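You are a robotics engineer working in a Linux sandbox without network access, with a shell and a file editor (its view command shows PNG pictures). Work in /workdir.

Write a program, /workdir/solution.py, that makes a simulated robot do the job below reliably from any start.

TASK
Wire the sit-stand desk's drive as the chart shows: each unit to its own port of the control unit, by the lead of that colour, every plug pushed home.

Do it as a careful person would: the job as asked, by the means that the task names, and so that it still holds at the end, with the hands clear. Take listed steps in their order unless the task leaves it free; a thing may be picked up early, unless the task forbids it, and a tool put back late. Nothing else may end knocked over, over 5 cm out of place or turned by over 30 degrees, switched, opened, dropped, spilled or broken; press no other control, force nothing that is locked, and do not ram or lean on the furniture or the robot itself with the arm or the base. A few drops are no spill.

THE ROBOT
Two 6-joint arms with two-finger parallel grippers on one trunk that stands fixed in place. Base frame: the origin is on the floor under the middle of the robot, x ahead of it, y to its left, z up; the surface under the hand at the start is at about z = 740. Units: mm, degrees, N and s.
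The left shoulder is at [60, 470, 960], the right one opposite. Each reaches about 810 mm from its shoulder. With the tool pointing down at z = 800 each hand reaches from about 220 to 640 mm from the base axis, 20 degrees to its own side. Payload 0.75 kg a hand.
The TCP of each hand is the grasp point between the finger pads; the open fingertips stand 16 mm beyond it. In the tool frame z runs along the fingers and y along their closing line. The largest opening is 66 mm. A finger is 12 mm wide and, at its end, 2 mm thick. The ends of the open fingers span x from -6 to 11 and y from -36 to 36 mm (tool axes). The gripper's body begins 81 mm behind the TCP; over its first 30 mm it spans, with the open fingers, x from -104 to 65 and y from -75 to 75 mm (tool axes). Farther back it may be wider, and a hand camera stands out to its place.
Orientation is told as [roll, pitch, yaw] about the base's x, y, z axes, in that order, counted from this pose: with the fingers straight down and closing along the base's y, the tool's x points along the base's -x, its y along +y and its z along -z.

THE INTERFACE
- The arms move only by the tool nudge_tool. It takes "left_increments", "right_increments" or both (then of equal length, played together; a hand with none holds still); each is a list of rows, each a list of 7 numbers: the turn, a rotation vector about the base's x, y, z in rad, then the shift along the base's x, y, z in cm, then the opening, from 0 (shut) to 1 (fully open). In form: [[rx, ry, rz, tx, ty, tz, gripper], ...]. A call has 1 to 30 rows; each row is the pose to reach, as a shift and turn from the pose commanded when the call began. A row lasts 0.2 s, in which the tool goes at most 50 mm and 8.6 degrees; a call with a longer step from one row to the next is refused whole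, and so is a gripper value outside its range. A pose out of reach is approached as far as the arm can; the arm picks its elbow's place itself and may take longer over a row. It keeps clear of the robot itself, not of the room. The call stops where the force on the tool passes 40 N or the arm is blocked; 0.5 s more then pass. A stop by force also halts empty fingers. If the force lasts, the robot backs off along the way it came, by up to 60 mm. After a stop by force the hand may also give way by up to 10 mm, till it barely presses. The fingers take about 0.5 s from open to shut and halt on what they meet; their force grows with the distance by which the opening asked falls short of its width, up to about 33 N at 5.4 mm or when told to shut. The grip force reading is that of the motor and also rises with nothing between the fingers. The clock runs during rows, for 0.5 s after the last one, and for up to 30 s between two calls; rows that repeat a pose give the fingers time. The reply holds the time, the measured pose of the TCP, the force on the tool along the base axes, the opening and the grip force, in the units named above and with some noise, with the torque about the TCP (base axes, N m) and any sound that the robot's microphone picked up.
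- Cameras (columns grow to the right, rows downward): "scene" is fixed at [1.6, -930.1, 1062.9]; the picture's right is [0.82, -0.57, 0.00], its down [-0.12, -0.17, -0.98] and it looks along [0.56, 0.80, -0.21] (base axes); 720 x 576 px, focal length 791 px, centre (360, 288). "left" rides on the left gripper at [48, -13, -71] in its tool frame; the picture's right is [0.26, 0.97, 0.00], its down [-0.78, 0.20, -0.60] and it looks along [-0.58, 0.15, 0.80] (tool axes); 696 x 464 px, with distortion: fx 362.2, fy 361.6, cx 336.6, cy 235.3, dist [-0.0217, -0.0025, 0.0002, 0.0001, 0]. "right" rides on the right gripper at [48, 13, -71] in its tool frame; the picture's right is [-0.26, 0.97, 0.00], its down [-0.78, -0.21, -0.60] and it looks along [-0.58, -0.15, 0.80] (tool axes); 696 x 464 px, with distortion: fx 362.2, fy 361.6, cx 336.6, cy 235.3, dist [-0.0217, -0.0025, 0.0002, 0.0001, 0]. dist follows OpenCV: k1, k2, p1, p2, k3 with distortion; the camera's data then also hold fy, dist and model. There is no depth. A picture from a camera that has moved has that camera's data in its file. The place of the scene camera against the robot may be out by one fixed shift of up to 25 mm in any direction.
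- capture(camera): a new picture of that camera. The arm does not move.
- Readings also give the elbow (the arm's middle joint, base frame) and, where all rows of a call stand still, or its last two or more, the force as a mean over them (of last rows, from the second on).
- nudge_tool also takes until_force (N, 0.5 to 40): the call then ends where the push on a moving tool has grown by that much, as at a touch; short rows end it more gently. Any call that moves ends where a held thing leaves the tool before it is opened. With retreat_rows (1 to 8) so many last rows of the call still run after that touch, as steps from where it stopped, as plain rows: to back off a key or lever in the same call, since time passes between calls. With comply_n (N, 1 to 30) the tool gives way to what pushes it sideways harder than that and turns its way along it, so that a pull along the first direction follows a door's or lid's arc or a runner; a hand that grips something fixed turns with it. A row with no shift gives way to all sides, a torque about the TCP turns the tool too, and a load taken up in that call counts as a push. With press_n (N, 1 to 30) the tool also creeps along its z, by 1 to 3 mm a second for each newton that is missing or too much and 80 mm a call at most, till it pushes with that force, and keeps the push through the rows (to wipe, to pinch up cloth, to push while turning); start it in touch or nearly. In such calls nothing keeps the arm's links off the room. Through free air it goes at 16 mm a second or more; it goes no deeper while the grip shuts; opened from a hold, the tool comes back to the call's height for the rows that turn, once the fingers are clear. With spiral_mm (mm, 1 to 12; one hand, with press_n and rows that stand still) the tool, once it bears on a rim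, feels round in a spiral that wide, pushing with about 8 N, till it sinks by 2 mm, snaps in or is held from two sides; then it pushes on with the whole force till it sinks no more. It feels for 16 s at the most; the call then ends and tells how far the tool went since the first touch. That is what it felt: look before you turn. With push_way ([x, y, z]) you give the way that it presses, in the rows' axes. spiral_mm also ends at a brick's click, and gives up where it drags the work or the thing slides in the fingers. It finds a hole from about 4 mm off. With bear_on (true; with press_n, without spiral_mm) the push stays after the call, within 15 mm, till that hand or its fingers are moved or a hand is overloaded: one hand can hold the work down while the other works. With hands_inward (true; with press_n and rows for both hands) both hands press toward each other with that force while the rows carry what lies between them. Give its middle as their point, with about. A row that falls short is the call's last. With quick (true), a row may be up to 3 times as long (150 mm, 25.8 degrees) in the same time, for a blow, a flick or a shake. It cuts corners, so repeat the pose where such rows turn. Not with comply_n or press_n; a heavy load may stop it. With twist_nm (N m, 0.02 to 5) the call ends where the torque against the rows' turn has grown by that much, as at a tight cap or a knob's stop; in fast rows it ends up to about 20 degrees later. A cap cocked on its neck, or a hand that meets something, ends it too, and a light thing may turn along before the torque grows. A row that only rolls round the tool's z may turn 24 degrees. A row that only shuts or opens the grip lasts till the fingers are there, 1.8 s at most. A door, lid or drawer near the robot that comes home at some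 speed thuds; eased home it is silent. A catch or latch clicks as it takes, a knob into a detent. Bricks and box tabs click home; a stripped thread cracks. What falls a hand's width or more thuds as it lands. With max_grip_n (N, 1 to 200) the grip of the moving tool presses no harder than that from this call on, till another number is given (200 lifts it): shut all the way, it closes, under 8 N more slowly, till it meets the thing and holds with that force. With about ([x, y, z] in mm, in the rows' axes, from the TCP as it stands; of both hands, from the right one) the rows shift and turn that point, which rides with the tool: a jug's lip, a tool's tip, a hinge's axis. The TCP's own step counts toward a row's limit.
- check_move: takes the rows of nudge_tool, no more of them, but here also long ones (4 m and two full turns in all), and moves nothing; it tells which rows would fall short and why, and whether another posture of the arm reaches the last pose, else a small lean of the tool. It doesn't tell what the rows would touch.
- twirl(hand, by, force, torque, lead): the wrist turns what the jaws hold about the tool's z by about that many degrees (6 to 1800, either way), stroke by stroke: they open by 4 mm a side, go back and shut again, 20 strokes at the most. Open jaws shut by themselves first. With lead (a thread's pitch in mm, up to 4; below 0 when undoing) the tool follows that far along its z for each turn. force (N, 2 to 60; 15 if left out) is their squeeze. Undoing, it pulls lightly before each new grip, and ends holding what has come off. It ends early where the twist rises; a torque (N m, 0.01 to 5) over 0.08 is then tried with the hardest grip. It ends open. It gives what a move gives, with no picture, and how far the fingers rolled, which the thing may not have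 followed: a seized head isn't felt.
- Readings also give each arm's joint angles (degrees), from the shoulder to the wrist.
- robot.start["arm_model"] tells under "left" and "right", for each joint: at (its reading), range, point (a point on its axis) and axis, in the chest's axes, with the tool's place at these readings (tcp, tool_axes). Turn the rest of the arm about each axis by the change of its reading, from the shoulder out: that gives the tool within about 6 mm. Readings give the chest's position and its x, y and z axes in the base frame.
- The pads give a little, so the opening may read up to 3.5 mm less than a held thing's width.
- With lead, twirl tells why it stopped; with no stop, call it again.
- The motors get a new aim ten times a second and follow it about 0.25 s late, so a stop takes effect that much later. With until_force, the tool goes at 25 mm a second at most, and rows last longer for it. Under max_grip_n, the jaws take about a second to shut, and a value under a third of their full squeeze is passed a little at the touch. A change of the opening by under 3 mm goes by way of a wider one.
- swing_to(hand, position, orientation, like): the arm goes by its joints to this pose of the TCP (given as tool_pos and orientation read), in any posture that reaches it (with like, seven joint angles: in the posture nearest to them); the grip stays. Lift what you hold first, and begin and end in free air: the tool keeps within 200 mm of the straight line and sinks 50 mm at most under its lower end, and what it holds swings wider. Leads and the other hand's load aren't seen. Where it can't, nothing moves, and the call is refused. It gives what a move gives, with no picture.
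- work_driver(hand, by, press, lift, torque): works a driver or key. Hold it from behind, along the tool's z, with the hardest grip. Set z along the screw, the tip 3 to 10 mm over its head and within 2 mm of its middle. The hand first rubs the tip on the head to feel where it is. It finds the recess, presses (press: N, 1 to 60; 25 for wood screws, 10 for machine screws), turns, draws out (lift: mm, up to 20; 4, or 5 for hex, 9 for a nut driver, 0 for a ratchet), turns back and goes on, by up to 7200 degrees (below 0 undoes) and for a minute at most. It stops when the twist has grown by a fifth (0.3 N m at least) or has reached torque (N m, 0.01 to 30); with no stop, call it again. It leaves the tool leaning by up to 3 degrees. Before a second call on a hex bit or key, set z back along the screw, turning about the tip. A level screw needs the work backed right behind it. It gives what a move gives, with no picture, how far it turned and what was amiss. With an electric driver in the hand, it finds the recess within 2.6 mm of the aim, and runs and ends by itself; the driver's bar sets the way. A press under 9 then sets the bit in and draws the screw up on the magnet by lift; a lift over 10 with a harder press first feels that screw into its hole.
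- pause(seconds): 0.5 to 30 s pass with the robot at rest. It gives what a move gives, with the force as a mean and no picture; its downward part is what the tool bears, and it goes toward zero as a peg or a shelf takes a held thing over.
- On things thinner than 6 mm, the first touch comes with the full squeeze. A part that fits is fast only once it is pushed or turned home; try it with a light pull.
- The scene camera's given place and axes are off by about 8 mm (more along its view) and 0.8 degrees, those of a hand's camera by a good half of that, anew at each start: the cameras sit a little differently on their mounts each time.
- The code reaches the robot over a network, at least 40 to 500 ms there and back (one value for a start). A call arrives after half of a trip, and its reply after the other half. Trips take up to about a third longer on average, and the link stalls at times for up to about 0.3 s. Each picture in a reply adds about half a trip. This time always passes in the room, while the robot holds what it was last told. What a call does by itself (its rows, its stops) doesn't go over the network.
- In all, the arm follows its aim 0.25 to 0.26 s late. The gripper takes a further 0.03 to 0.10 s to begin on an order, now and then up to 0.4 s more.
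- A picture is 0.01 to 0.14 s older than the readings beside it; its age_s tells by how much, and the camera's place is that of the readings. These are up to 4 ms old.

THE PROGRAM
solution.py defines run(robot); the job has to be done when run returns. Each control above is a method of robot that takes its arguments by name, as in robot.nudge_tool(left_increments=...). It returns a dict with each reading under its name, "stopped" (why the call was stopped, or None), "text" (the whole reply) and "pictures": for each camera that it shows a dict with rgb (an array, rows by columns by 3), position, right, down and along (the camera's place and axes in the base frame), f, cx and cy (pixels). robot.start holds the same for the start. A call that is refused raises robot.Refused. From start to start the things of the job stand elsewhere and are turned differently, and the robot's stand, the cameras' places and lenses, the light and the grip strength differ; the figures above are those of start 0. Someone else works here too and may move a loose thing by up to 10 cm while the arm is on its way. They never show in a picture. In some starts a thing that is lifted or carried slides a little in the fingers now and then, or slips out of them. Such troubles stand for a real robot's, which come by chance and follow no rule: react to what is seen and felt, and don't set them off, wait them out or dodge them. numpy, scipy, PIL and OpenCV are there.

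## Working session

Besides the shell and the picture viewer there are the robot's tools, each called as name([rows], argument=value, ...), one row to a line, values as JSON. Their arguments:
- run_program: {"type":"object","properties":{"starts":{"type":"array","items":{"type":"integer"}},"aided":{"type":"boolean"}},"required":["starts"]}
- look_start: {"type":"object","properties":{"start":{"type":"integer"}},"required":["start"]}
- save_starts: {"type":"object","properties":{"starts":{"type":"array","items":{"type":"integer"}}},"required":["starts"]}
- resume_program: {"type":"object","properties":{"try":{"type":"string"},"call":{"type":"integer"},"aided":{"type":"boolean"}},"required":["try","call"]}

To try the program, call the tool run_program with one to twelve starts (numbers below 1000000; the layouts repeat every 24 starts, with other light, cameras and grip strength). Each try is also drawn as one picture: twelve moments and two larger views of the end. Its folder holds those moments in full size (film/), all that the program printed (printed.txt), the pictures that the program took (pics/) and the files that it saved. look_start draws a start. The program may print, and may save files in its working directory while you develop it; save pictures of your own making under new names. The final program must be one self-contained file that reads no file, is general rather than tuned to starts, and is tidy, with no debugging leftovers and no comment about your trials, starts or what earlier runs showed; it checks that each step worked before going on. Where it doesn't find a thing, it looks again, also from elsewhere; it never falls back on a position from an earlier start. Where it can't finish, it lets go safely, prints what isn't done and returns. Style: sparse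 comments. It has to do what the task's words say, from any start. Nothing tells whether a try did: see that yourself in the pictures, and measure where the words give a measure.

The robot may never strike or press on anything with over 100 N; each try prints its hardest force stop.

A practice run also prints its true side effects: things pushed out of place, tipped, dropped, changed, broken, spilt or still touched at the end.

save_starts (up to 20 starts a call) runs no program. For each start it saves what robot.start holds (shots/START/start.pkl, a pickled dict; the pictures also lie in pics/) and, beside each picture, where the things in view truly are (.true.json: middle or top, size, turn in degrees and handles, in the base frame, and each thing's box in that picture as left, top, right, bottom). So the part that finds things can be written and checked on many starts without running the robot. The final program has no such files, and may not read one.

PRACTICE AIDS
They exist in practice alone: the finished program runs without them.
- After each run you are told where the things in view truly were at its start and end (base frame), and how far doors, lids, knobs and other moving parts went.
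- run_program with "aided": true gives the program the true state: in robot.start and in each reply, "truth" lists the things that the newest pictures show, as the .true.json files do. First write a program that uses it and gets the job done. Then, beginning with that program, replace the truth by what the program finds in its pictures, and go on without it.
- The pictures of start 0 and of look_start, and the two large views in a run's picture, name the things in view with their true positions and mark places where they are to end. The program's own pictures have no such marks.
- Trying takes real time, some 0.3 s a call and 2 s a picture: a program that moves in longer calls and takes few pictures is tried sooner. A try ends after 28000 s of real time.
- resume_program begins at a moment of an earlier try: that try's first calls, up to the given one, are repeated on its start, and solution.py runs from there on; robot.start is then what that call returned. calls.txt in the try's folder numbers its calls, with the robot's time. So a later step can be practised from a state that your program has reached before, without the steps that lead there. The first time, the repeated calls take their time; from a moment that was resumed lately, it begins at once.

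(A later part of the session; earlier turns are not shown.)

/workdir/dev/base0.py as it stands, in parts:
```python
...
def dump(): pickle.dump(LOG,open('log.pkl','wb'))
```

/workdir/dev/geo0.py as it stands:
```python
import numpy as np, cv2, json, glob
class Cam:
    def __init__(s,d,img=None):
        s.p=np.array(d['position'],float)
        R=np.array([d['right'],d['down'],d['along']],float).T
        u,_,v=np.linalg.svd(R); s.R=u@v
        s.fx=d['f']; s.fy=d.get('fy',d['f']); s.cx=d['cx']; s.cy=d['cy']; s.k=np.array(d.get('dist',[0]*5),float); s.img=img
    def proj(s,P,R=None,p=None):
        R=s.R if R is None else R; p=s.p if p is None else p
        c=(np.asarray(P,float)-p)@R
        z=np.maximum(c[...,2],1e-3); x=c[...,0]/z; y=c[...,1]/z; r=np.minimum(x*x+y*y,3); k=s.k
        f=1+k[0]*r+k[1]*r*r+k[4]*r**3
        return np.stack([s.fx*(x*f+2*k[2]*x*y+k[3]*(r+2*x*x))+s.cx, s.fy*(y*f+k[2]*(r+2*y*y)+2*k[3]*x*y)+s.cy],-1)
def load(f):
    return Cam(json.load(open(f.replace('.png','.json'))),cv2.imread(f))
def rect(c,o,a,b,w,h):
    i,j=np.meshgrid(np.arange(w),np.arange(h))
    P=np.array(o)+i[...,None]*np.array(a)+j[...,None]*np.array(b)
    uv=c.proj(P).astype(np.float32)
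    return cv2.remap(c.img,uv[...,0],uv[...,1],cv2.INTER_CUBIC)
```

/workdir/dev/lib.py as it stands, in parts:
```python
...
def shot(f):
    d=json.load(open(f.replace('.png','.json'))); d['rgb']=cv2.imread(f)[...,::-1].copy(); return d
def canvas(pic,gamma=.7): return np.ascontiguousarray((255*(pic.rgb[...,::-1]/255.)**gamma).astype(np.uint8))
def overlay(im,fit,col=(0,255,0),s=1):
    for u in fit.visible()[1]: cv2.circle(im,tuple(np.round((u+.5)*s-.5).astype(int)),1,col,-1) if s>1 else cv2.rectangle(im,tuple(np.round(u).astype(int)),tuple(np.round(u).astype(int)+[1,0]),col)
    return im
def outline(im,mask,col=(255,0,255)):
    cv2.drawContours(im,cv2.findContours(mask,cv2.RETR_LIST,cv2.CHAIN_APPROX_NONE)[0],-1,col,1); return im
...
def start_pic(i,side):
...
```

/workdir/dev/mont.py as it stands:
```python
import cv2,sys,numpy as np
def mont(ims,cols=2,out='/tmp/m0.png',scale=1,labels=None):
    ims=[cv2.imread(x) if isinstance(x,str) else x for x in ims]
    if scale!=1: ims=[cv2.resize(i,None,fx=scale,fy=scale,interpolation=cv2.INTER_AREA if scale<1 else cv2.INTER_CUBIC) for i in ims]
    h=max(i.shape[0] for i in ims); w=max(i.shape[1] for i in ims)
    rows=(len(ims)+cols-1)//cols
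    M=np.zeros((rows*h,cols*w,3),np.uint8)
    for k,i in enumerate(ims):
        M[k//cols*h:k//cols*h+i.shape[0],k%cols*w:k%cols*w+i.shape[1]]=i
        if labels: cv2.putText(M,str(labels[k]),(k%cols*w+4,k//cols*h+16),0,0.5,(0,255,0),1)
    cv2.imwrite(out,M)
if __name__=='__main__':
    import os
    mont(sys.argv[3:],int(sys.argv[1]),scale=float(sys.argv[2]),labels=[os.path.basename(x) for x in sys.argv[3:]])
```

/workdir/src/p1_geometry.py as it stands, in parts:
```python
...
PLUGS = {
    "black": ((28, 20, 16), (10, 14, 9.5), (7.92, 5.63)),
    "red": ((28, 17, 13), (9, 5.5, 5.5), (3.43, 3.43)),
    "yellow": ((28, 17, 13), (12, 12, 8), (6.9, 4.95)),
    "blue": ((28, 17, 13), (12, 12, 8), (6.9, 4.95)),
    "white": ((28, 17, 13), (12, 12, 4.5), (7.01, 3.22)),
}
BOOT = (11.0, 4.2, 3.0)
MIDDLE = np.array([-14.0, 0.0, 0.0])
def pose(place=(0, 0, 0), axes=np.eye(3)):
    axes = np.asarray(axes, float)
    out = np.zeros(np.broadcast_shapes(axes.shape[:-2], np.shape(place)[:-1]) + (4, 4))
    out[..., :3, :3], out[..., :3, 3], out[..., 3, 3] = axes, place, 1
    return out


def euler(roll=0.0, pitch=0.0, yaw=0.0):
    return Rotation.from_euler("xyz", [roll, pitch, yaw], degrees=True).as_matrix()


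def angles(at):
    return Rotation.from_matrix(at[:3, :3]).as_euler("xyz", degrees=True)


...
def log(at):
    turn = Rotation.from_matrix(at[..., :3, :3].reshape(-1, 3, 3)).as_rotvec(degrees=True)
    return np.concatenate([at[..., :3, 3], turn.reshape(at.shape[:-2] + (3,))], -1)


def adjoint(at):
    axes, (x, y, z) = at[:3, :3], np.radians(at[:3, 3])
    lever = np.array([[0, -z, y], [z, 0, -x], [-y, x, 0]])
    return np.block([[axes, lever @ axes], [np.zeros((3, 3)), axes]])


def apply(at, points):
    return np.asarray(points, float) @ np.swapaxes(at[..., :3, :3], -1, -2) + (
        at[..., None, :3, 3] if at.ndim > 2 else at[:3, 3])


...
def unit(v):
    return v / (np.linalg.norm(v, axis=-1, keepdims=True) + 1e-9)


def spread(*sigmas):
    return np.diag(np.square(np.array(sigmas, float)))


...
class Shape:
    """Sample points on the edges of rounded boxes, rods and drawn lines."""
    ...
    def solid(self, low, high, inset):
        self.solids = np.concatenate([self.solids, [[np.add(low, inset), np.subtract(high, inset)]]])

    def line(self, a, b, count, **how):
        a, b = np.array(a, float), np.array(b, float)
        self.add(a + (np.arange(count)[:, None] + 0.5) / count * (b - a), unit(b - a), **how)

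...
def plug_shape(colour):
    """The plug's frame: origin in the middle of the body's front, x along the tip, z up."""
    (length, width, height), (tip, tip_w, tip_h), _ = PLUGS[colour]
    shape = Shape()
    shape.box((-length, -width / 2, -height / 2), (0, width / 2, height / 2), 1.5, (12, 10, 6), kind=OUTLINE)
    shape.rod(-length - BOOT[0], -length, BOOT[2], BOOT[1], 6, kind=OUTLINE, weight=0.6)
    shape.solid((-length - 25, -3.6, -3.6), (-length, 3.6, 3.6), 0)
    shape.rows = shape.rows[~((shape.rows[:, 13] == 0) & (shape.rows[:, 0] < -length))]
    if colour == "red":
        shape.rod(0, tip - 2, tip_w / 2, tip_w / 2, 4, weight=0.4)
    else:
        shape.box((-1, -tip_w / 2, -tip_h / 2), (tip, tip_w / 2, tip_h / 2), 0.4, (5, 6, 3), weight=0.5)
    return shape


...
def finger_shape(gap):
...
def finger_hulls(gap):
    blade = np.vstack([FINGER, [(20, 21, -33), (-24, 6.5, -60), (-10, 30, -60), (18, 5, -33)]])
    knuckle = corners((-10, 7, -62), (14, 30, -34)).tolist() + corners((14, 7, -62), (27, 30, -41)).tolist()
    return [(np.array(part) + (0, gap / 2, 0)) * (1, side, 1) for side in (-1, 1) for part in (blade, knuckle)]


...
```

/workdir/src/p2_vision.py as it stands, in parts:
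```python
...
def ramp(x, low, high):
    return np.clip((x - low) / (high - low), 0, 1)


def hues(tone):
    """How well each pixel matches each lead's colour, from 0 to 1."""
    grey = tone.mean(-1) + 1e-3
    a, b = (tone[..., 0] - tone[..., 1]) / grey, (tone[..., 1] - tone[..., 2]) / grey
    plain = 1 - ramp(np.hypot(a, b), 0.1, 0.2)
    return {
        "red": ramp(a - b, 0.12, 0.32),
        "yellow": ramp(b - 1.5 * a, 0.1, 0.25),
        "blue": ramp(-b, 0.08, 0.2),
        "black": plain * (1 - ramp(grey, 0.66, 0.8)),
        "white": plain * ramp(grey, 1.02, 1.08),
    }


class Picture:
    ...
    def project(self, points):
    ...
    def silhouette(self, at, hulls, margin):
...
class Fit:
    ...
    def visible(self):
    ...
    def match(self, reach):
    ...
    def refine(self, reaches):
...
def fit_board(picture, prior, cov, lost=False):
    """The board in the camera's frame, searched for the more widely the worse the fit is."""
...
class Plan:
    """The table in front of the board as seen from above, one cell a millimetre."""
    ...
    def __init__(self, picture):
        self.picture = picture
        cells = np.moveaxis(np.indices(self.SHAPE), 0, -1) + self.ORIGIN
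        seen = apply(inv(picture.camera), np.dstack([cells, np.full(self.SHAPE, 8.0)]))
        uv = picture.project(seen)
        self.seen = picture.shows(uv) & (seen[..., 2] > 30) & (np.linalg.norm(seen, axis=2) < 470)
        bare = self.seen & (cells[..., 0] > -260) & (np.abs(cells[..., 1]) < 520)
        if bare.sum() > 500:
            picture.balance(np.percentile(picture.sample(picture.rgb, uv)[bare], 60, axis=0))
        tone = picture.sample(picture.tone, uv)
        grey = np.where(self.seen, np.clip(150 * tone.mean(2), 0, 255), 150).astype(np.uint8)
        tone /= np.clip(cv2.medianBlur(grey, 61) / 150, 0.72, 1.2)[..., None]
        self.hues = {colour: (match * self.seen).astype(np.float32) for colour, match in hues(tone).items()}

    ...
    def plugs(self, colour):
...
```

View /tmp/m0.png

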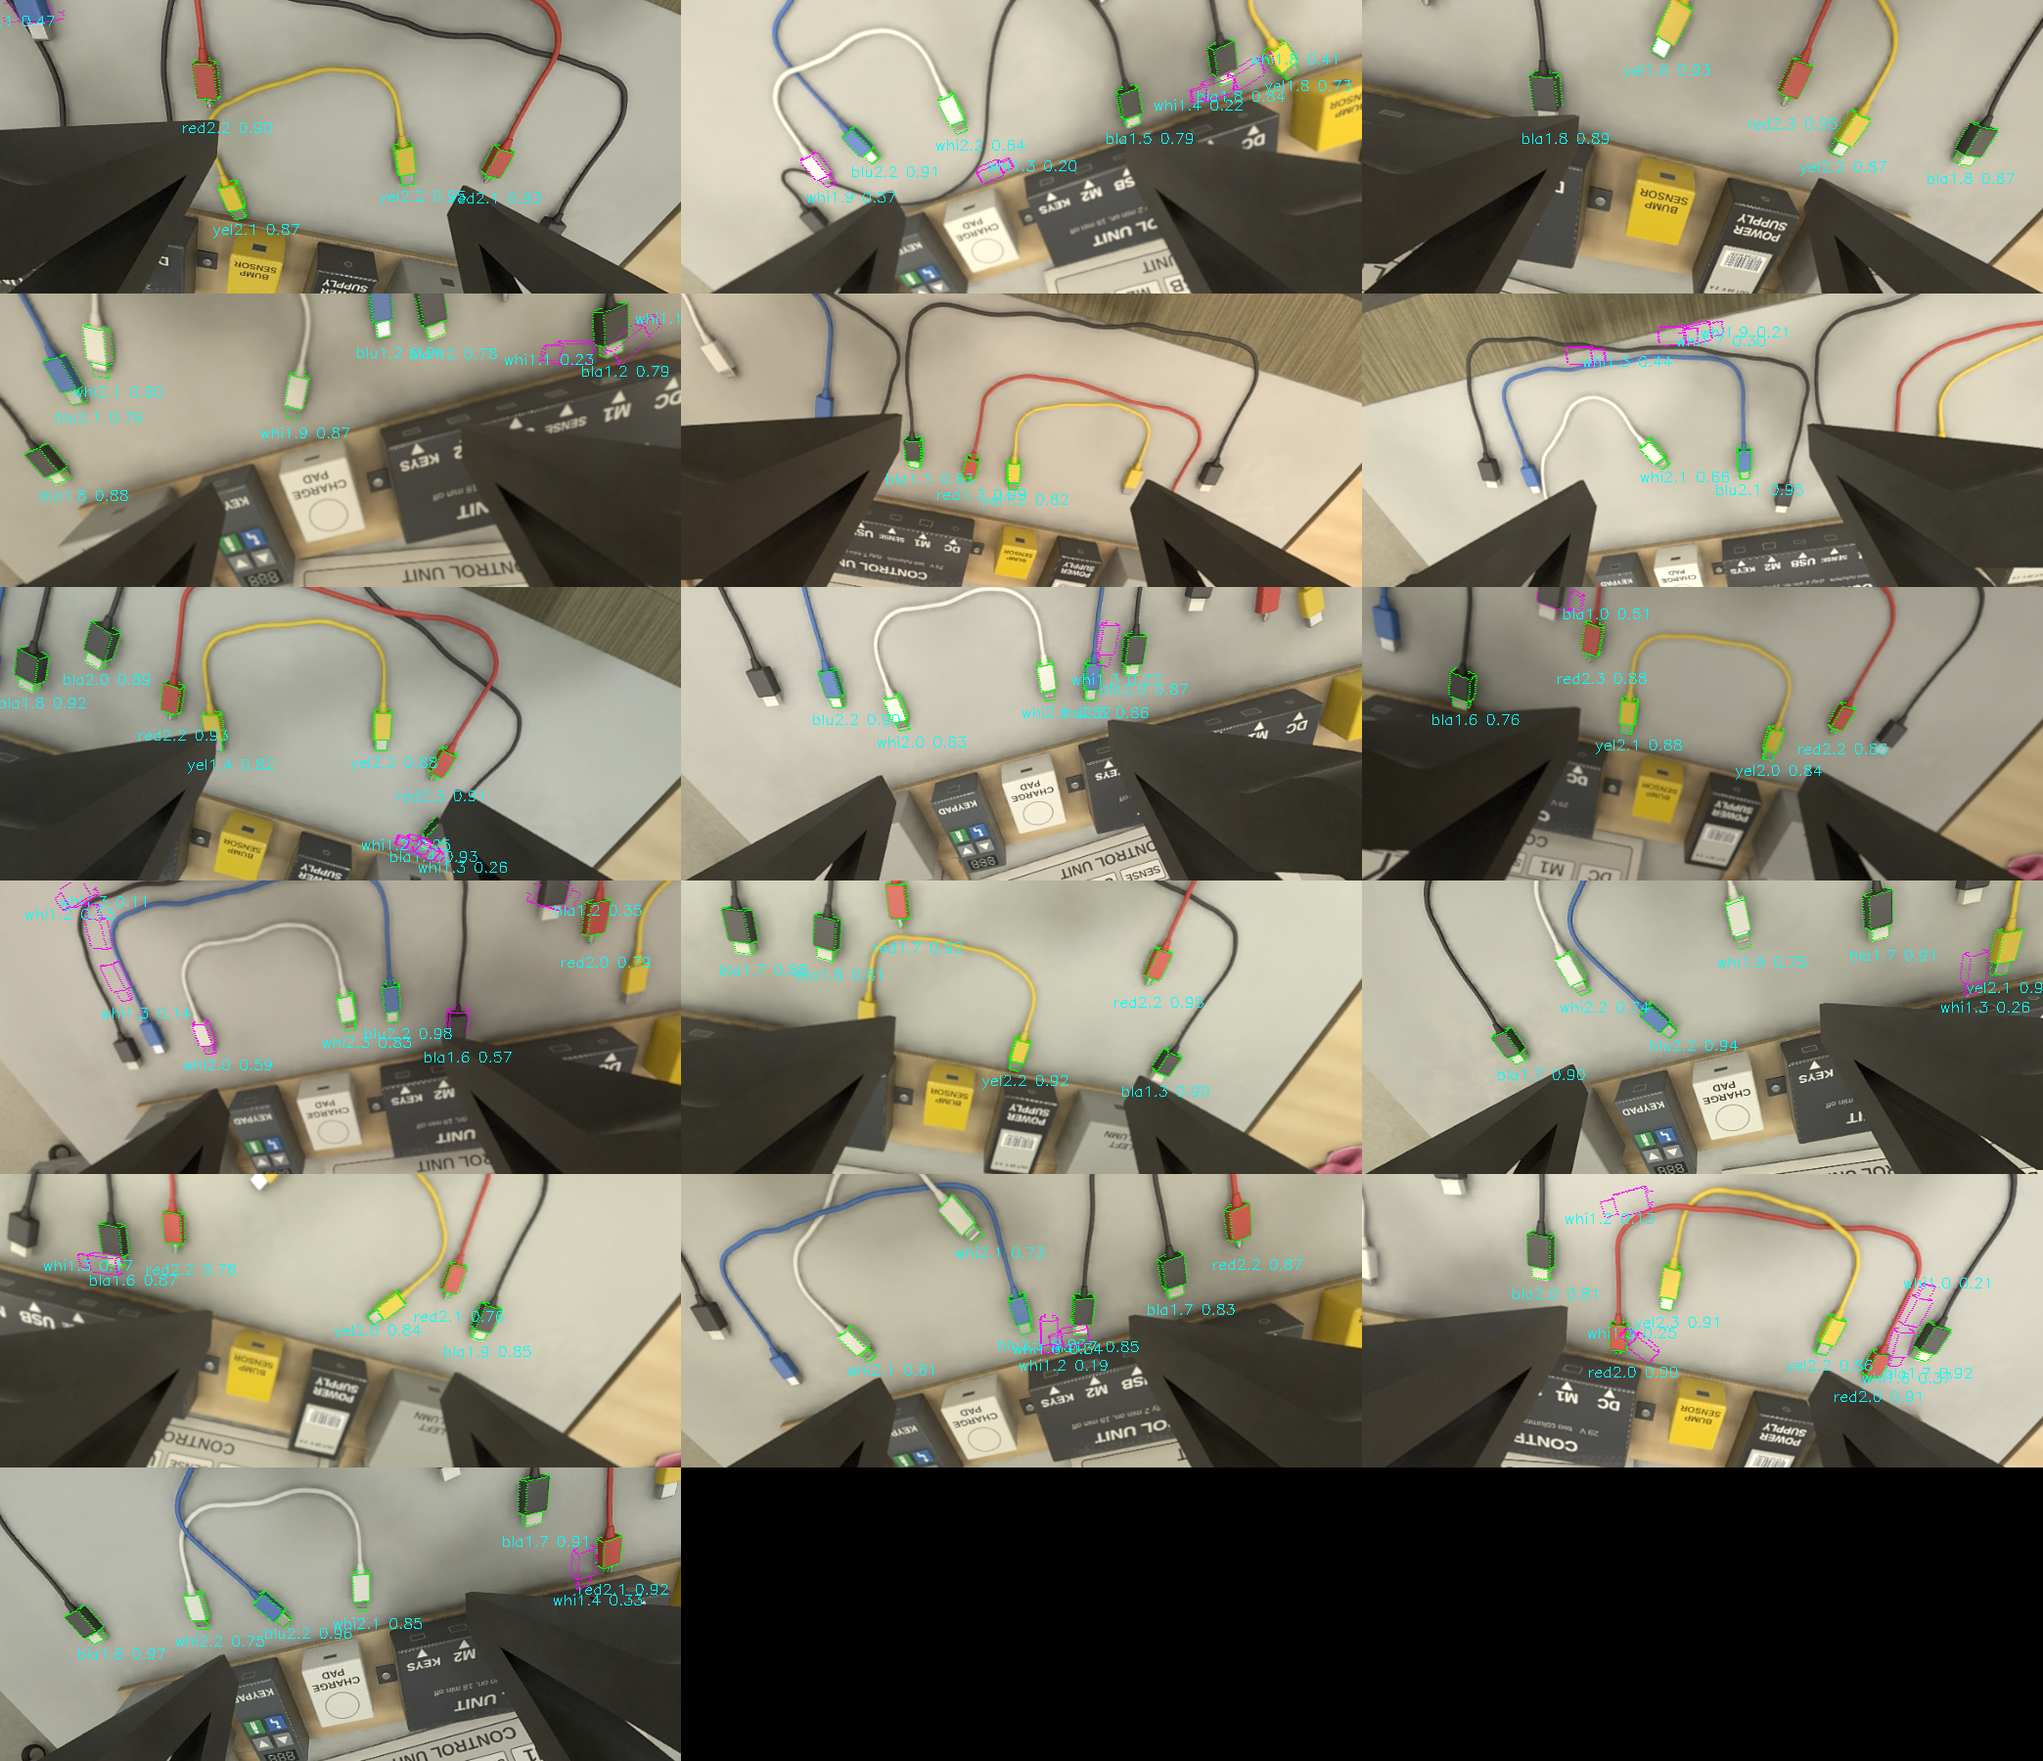

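```bash
cd /workdir; python3 - <<'E'
s=open('src/p2_vision.py').read()
s=s.replace('''        tone /= np.clip(cv2.medianBlur(grey, 61) / 150, 0.72, 1.2)[..., None]
''','''        filled = cv2.morphologyEx(cv2.medianBlur(grey, 5), cv2.MORPH_CLOSE, np.ones((21, 21), np.uint8))
        tone /= np.clip(cv2.medianBlur(filled, 61) / 150, 0.72, 1.2)[..., None]
''')
s=s.replace('ramp(grey, 1.02, 1.08)','ramp(grey, 1.01, 1.07)')
open('src/p2_vision.py','w').write(s)
E
cat > dev/t_dims.py <<'E'
exec(open('/workdir/dev/lib.py').read())
import types
sys.path.insert(0,'dev')
import geo0,ba0,kin0
cams,p=pickle.load(open('/tmp/cams4.pkl','rb'))
st0={s:start_pic(0,s)[2].at for s in('left','right')}
views=[]
print([c.id for c in cams])
for c in cams:
    f=glob.glob(f'runs/004_start0/pics/{c.id}*png') if isinstance(c.id,str) else glob.glob(f'runs/004_start0/pics/{c.id:03d}_{c.side}.png')
    pic=Picture(shot(f[0])); pic.covered=pic.silhouette(st0[c.side],finger_hulls(c.r[c.side+'_finger_gap']),4)
    fb=fit_board(pic,inv(pose(c.p,c.R)),spread(2,2,2,1,1,1)); pic.camera=inv(fb.at)
    pl=Plan(pic)
    for col in PLUGS:
        for at,ft,rating in pl.plugs(col):
            print(c.id,round(fb.share,2),col,at[:3,3],angles(at),round(ft.share,2),round(rating,1),ft.count,round(ft.at[2,3]))
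            if ft.share>.5 and ft.count>60: views.append((col,ft))
boards=pickle.load(open('/tmp/boards.pkl','rb'))
for i in range(24):
  for side in ('left','right'):
    st,pic,ff=start_pic(i,side); pic.camera=inv(boards[i,side][0]); pl=Plan(pic)
    for col in PLUGS:
        for at,ft,rating in pl.plugs(col):
            if col=='white': print(i,side,round(rating,1),round(ft.share,2),ft.count)
            if ft.share>.55 and ft.count>70 and np.linalg.norm(ft.at[:3,3])<340: views.append((col,ft))
pickle.dump([(c,f.picture.rgb,f.picture.focal,f.picture.centre,f.picture.dist,f.picture.covered,f.picture.camera,f.at) for c,f in views],open('/tmp/views.pkl','wb'))
E
python3 dev/t_dims.py > /tmp/o.txt; head -70 /tmp/o.txt; tail -n +70 /tmp/o.txt | awk 'NF==5{print $3,$4}' | sort -k2 | tr '\n' ';'
```

```text
[4, 6, 8, 11, 13, 15, 18, 20, 22, 25, 27, 50, 52, 54, 57, 59, 61, 64, 66, 68, 71, 73, 75, 78, 80]
4 0.67 black [-54.46 489.01   7.06] [ 0.23 -0.3   5.  ] 0.85 2.0 98 143
4 0.67 white [-34.7  427.77   8.17] [  0.91   0.01 -75.67] 0.17 1.4 98 152
4 0.67 white [-50.45 464.01   6.69] [-0.   -0.08 95.43] 0.11 1.2 92 143
6 0.9 black [-52.53 491.36   6.05] [ 0.15 -0.06  3.98] 0.82 1.6 97 152
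6 0.9 white [-53.84 366.97   6.81] [  0.13  -0.57 -93.51] 0.08 1.6 92 136
8 0.76 white [-46.54 304.64   7.06] [  0.21  -0.9  -80.78] 0.11 1.6 98 142
8 0.76 white [-49.   350.68   6.7 ] [ 0.07 -0.49 81.19] 0.08 1.3 98 145
11 0.89 yellow [-39.32 169.2    7.48] [ -1.26  -3.09 141.92] 0.2 1.2 79 139
11 0.89 yellow [-95.59 311.45   5.37] [ 1.52  0.52 28.44] 0.82 1.3 60 105
11 0.89 white [-48.73 236.44   6.79] [  0.09  -0.4  -82.15] 0.05 1.4 95 138
11 0.89 white [-48.33 288.64   6.74] [ 0.19 -0.34 82.24] 0.09 1.2 98 145
13 0.87 black [-33.7   95.84   6.52] [  0.51   1.   -10.44] 0.38 1.5 77 142
13 0.87 yellow [-26.83 155.73   6.86] [-0.4   0.14 14.36] 0.17 1.4 42 155
13 0.87 yellow [-95.55 312.     5.37] [ 0.34  0.55 27.74] 0.79 1.3 67 112
13 0.87 white [-49.56 349.26   7.48] [   0.7     1.89 -111.25] 0.04 1.1 117 157
13 0.87 white [-50.64 172.3    8.  ] [  0.13  -1.26 -91.01] 0.12 1.0 87 135
15 0.78 black [-33.77  99.07   7.77] [-1.27 -1.2   5.45] 0.76 1.7 51 149
15 0.78 black [-72.93 104.79   7.81] [  0.61   0.55 152.19] 0.34 1.5 106 114
15 0.78 yellow [-14.98 160.15   4.94] [-0.19  0.87 26.69] 0.75 2.1 96 174
18 0.83 black [-24.22   3.18   7.4 ] [-0.16 -0.69  1.25] 0.86 1.6 98 213
18 0.83 black [-34.72  98.82   7.05] [0.37 0.98 4.79] 0.87 1.9 89 221
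18 0.83 yellow [-96.03 313.27   5.13] [ 1.46  1.73 28.37] 0.78 2.1 101 214
18 0.83 yellow [-16.73 159.71   5.28] [-4.08  2.24 26.02] 0.76 2.3 103 243
20 0.88 black [-54.94 489.67   8.46] [-2.15 -1.57  1.19] 0.82 1.5 93 244
20 0.88 black [-35.04  98.33   7.89] [-0.54  0.18  6.25] 0.84 1.5 77 196
20 0.88 red [-113.86  392.81    5.54] [0.4  0.57 1.51] 0.92 1.6 83 192
20 0.88 yellow [-16.98 159.65   6.68] [-1.11 -1.14 27.86] 0.84 1.7 50 218
20 0.88 yellow [-96.41 311.89   6.15] [ 4.14 -0.14 28.25] 0.81 1.7 94 190
22 0.82 black [-54.38 490.32   6.79] [0.04 0.37 3.86] 0.87 1.9 98 234
25 0.81 black [-54.65 489.33   7.45] [0.26 0.43 4.56] 0.77 2.1 102 222
25 0.81 white [-57.67 326.77   6.5 ] [  0.   0. -36.] 0.0 1.0 94 196
27 0.79 red [-113.18  391.3     5.49] [1.45 0.55 1.92] 0.83 2.1 88 162
27 0.79 yellow [-95.37 310.4    5.06] [-0.35 -0.77 28.19] 0.85 1.7 95 161
27 0.79 white [-37.17 417.03   7.41] [ -0.29   0.78 100.09] 0.11 1.1 92 215
27 0.79 white [-32.65 375.64   7.61] [  0.36   0.46 -86.4 ] 0.13 1.0 92 211
50 0.71 black [ -23.15 -385.65    8.06] [-1.75  0.5  -0.95] 0.78 1.9 93 179
50 0.71 black [  -5.49 -281.57    8.08] [-0.85  1.61 56.14] 0.34 1.0 57 170
50 0.71 white [ -19.59 -410.63    5.3 ] [-1.4   3.57 -3.88] 0.2 1.2 92 190
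50 0.71 white [ -73.03 -369.93    7.06] [  -0.32   -1.47 -163.47] 0.09 1.4 110 132
50 0.71 white [ -81.04 -337.86    6.24] [-0.34  1.02  0.47] 0.71 1.4 64 118
50 0.71 white [ -21.17 -366.2     6.44] [-1.58  1.55 -4.81] 0.34 1.4 75 177
52 0.79 black [ -13.72 -273.97    6.54] [ 0.84  3.73 55.42] 0.33 1.2 98 177
52 0.79 black [  -3.94 -212.33    9.97] [ -0.09  -0.56 -57.37] 0.24 1.3 57 169
52 0.79 black [ -49.79 -390.21    9.07] [1.12 1.26 1.04] 0.22 1.1 49 173
52 0.79 blue [ -86.52 -274.99    4.98] [-2.96  1.27 11.51] 0.78 1.6 68 114
52 0.79 white [ -45.46 -291.31    6.76] [0.04 0.29 9.55] 0.09 1.0 95 153
54 0.73 black [ -43.09 -385.83    8.94] [1.11 1.79 5.86] 0.29 1.3 55 198
54 0.73 black [  -7.29 -193.78   10.03] [ -1.22  -2.47 -39.97] 0.26 1.0 46 182
54 0.73 blue [ -86.03 -276.13    4.7 ] [ 1.36 -0.53 13.63] 0.82 2.0 96 136
54 0.73 white [ -67.48 -380.21    5.73] [ -1.02   1.69 119.52] 0.25 1.1 117 177
54 0.73 white [ -76.57 -216.36    6.63] [  0.1    0.3  170.34] 0.04 1.1 111 128
54 0.73 white [ -78.33 -341.99    4.12] [ 0.79  2.64 -2.78] 0.52 1.8 96 159
54 0.73 white [ -45.71 -419.55    5.72] [ -0.19   0.84 -40.99] 0.15 1.1 77 206
54 0.73 white [ -81.68 -167.33    5.44] [0.24 0.81 0.95] 0.86 1.1 51 112
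57 0.69 black [ -45.16 -357.29    8.47] [  0.03  -0.74 104.57] 0.21 1.4 68 206
57 0.69 blue [ -86.88 -282.92    5.33] [  2.39   3.96 -17.19] 0.25 1.5 84 152
57 0.69 white [ -41.85 -323.97    8.45] [ 1.38 -1.56 47.86] 0.36 1.0 61 200
57 0.69 white [ -58.89 -285.67    6.22] [-0.45 -0.67 20.87] 0.2 1.0 86 177
59 0.76 black [-21.41   5.93   5.92] [-0.17  1.59  1.14] 0.74 1.7 95 154
59 0.76 white [ -53.26 -284.86    5.5 ] [  1.12   2.18 -37.43] 0.25 1.1 73 199
59 0.76 white [ -81.21 -169.94    5.69] [ 1.37 -0.35  1.48] 0.61 2.0 96 146
61 0.86 black [-21.03   4.44   5.75] [-0.16  2.15 -0.05] 0.8 1.9 76 172
61 0.86 black [-31.85 101.47   6.11] [0.59 1.87 6.17] 0.74 1.6 72 138
61 0.86 white [ -53.81 -197.56    5.96] [ 0.41 -0.6  96.55] 0.06 1.2 111 194
61 0.86 white [-19.85 -15.2    4.89] [-2.35  3.39 -2.75] 0.46 1.3 93 178
64 0.71 black [-21.08   2.18   6.38] [-0.28  3.85 -2.26] 0.76 1.9 95 189
64 0.71 black [-33.14  99.2    8.14] [2.05 0.78 4.21] 0.39 1.7 49 152
64 0.71 yellow [-10.98 160.49   3.84] [ 0.6   3.93 26.22] 0.86 2.0 77 156
64 0.71 white [-19.32  29.63   5.4 ] [1.   3.24 3.01] 0.29 1.3 94 184
1.4 0.11;1.1 0.12;1.1 0.13;1.1 0.14;1.4 0.14;1.0 0.16;1.1 0.19;1.1 0.24;1.0 0.25;1.1 0.29;1.0 0.33;1.2 0.35;1.5 0.43;1.5 0.47;1.3 0.53;2.0 0.54;1.9 0.57;1.9 0.6;2.1 0.61;2.1 0.62;2.2 0.62;2.0 0.63;2.1 0.63;2.3 0.63;2.0 0.65;2.1 0.66;2.2 0.66;1.5 0.68;1.9 0.69;1.9 0.72;2.0 0.73;2.1 0.73;1.9 0.75;2.2 0.75;2.1 0.76;2.1 0.77;1.1 0.78;2.1 0.82;2.2 0.82;2.1 0.83;2.2 0.83;1.9 0.84;2.0 0.84;2.1 0.84;2.2 0.85;1.9 0.86;1.9 0.86;1.9 0.86;2.1 0.86;2.1 0.89;1.9 0.9;2.1 0.9;2.1 0.92;1.6 0.96;
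```

```bash
cd /workdir; cat > dev/t_dims2.py <<'E'
exec(open('/workdir/dev/lib.py').read())
from scipy.optimize import least_squares
V=pickle.load(open('/tmp/views.pkl','rb'))
def mk(v):
    c,rgb,foc,cen,dist,cov,cam,at=v
    pic=Picture(dict(rgb=rgb,f=foc[0],fy=foc[1],cx=cen[0],cy=cen[1],dist=dist,position=[0,0,0],right=[1,0,0],down=[0,1,0],along=[0,0,1]))
    pic.covered=cov; pic.camera=cam; return pic,at
def shape_of(col,d):
    L,W,H,T,TW,TH,bl,b0,b1,rad=d[:10]
    shape = Shape()
    shape.box((-L, -W / 2, -H / 2), (0, W / 2, H / 2), rad, (12, 10, 6), kind=OUTLINE)
    shape.rod(-L - bl, -L, b1, b0, 6, kind=OUTLINE, weight=0.6)
    shape.solid((-L - 25, -3.6, -3.6), (-L, 3.6, 3.6), 0)
    if col == "red": shape.rod(0, T - 2, TW / 2, TW / 2, 4, weight=0.4); shape.line((T,-1,0),(T,1,0),3,weight=.5)
    else: shape.box((-1, -TW / 2, -TH / 2), (T, TW / 2, TH / 2), 0.4, (5, 6, 3), weight=0.5)
    return shape
def allpts(shape,eye,rows):
    s=Shape(); s.rows=shape.rows
    base, along, u, v = (s.rows[:, k:k + 3] for k in (0, 3, 6, 9)); radius, side = s.rows[:, 12:14].T
    sight = eye - base; a, b = (sight * u).sum(1), (sight * v).sum(1); rounded = np.abs(v).sum(1) > 0; crease = rounded & (a > 0) & (b > 0)
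    out = unit(np.where(crease[:, None], u + v, np.abs(b)[:, None] * u + np.abs(a)[:, None] * v))
    out = np.where(side[:, None] != 0, side[:, None] * unit(np.cross(along, sight)), out)
    return (base + radius[:, None] * out)[rows]
for col in PLUGS:
    vs=[mk(v) for v in V if v[0]==col]; vs.sort(key=lambda v:np.linalg.norm(v[1][:3,3])); vs=vs[:34]
    ats=[a for p,a in vs]
    d=np.r_[PLUGS[col][0],PLUGS[col][1],BOOT,1.5,0.]; d0=d.copy(); sd=np.array([3,1,1,3,2,2,.01,1,1,.6,.5])
    for it in range(5):
        sh=shape_of(col,d); Hs=np.diag(1/sd**2); g=(d0-d)/sd**2; sq=[]
        for k,(pic,_) in enumerate(vs):
            W=pic.camera@ats[k]; prior=inv(pic.camera)@pose((*W[:2,3],d[2]/2),euler(yaw=angles(W)[2]))
            ab=adjoint(pose(MIDDLE)); cov=ab@spread(5,5,1.2,1.5,1.5,10)@ab.T
            f=Fit(pic,sh,prior,cov,col); f.at=ats[k]; f.refine((3,2,2)); ats[k]=f.at
            pts,target,normal,w,rows=f.match(2); eye=inv(f.at)[:3,3]; kind=f.visible()[4]
            def r(dd,x): return ((pic.project(apply(f.at@exp(x),allpts(shape_of(col,dd) if dd is not d else sh,eye,rows)))-target)*normal).sum(1)+dd[10]*(kind==OUTLINE)
            r0=r(d,np.zeros(6)); Jd=np.array([(r(d+.01*e,np.zeros(6))-r0)/.01 for e in np.eye(11)]).T; Jx=np.array([(r(d,.01*e)-r0)/.01 for e in np.eye(6)]).T
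            w=w/(1+(r0/.6)**2)*1.5; S=np.linalg.inv(cov)
            A=Jx.T@(Jx*w[:,None])+S; B=Jx.T@(Jd*w[:,None]); gx=-Jx.T@(w*r0)+S@log(inv(f.at)@prior)
            Hs+=Jd.T@(Jd*w[:,None])-B.T@np.linalg.solve(A,B); g+=-Jd.T@(w*r0)-B.T@np.linalg.solve(A,gx); sq.append(f.share)
        d=d+np.linalg.solve(Hs,g)
    print(col,len(vs),d,np.sqrt(np.diag(np.linalg.inv(Hs))),np.mean(sq))
E
python3 dev/t_dims2.py
```

```text
black 22 [27.78 19.97 16.02 11.02 13.78  9.66 11.    4.66  2.62  2.06 -0.11] [0.24 0.22 0.25 0.17 0.15 0.22 0.01 0.23 0.55 0.3  0.15] 0.8718493179891631
red 4 [27.93 16.73 13.2   8.77  5.81  5.5  11.    4.41  2.86  1.81 -0.11] [0.28 0.29 0.45 0.35 0.36 2.   0.01 0.29 0.73 0.35 0.22] 0.9072030383952738
yellow 12 [27.48 16.65 12.69 11.34 11.22  7.5  11.    4.2   2.9   1.86  0.13] [0.24 0.21 0.29 0.21 0.18 0.4  0.01 0.23 0.59 0.3  0.15] 0.8189379679986702
blue 7 [27.85 16.9  12.73 10.87 10.77  7.53 11.    4.43  2.89  1.74 -0.37] [0.26 0.25 0.35 0.21 0.22 0.49 0.01 0.3  0.71 0.3  0.21] 0.8483473153448714
white 13 [28.52 17.27 12.73 10.13 11.17  4.52 11.    4.26  2.86  1.52 -0.53] [0.26 0.23 0.32 0.33 0.26 0.46 0.01 0.33 0.73 0.33 0.18] 0.6757509852540659
```

```bash
cd /workdir; python3 - <<'E'
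s=open('src/p1_geometry.py').read()
s=s.replace('"black": ((28, 20, 16), (10, 14, 9.5)','"black": ((28, 20, 16), (11, 13.8, 9.6)').replace('"yellow": ((28, 17, 13), (12, 12, 8)','"yellow": ((28, 17, 13), (11.5, 11.3, 7.6)').replace('"blue": ((28, 17, 13), (12, 12, 8)','"blue": ((28, 17, 13), (11.5, 11.3, 7.6)').replace('(12, 12, 4.5)','(11, 11.5, 4.5)').replace('BOOT = (11.0, 4.2, 3.0)','BOOT = (11.0, 4.4, 2.8)').replace('height / 2), 1.5, (12, 10, 6)','height / 2), 1.8, (12, 10, 6)')
open('src/p1_geometry.py','w').write(s)
E
cat > /tmp/r.py <<'E'
exec(open('/workdir/dev/lib.py').read())
L=pickle.load(open('runs/004_start0/log.pkl','rb'))
fs=sorted(f for f in glob.glob('runs/004_start0/pics/*.png') if '000_' not in f)
F={s:start_pic(0,s)[2].at for s in('left','right')}
ims=[]
for f,(side,r,c) in zip(fs,L):
    if side=='scene' or not any(k in f for k in('027','029','032','039','042','078','080')): continue
    gap=r[side+'_finger_gap']; pic=Picture(shot(f)); print(f,gap)
    ft=Fit(pic,finger_shape(gap),F[side],spread(1,1,1,1,1,1),'black')
    ims.append(outline(overlay(canvas(pic,.5),ft),pic.silhouette(F[side],finger_hulls(gap),3)))
mont(ims,3)
E
python3 /tmp/r.py
```

```text
runs/004_start0/pics/027_left.png 65.8
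runs/004_start0/pics/029_left.png 39.8
runs/004_start0/pics/032_left.png 39.7
runs/004_start0/pics/039_left.png 15.7
runs/004_start0/pics/042_left.png 15.7
runs/004_start0/pics/078_right.png 66.1
runs/004_start0/pics/080_right.png 66.1
```

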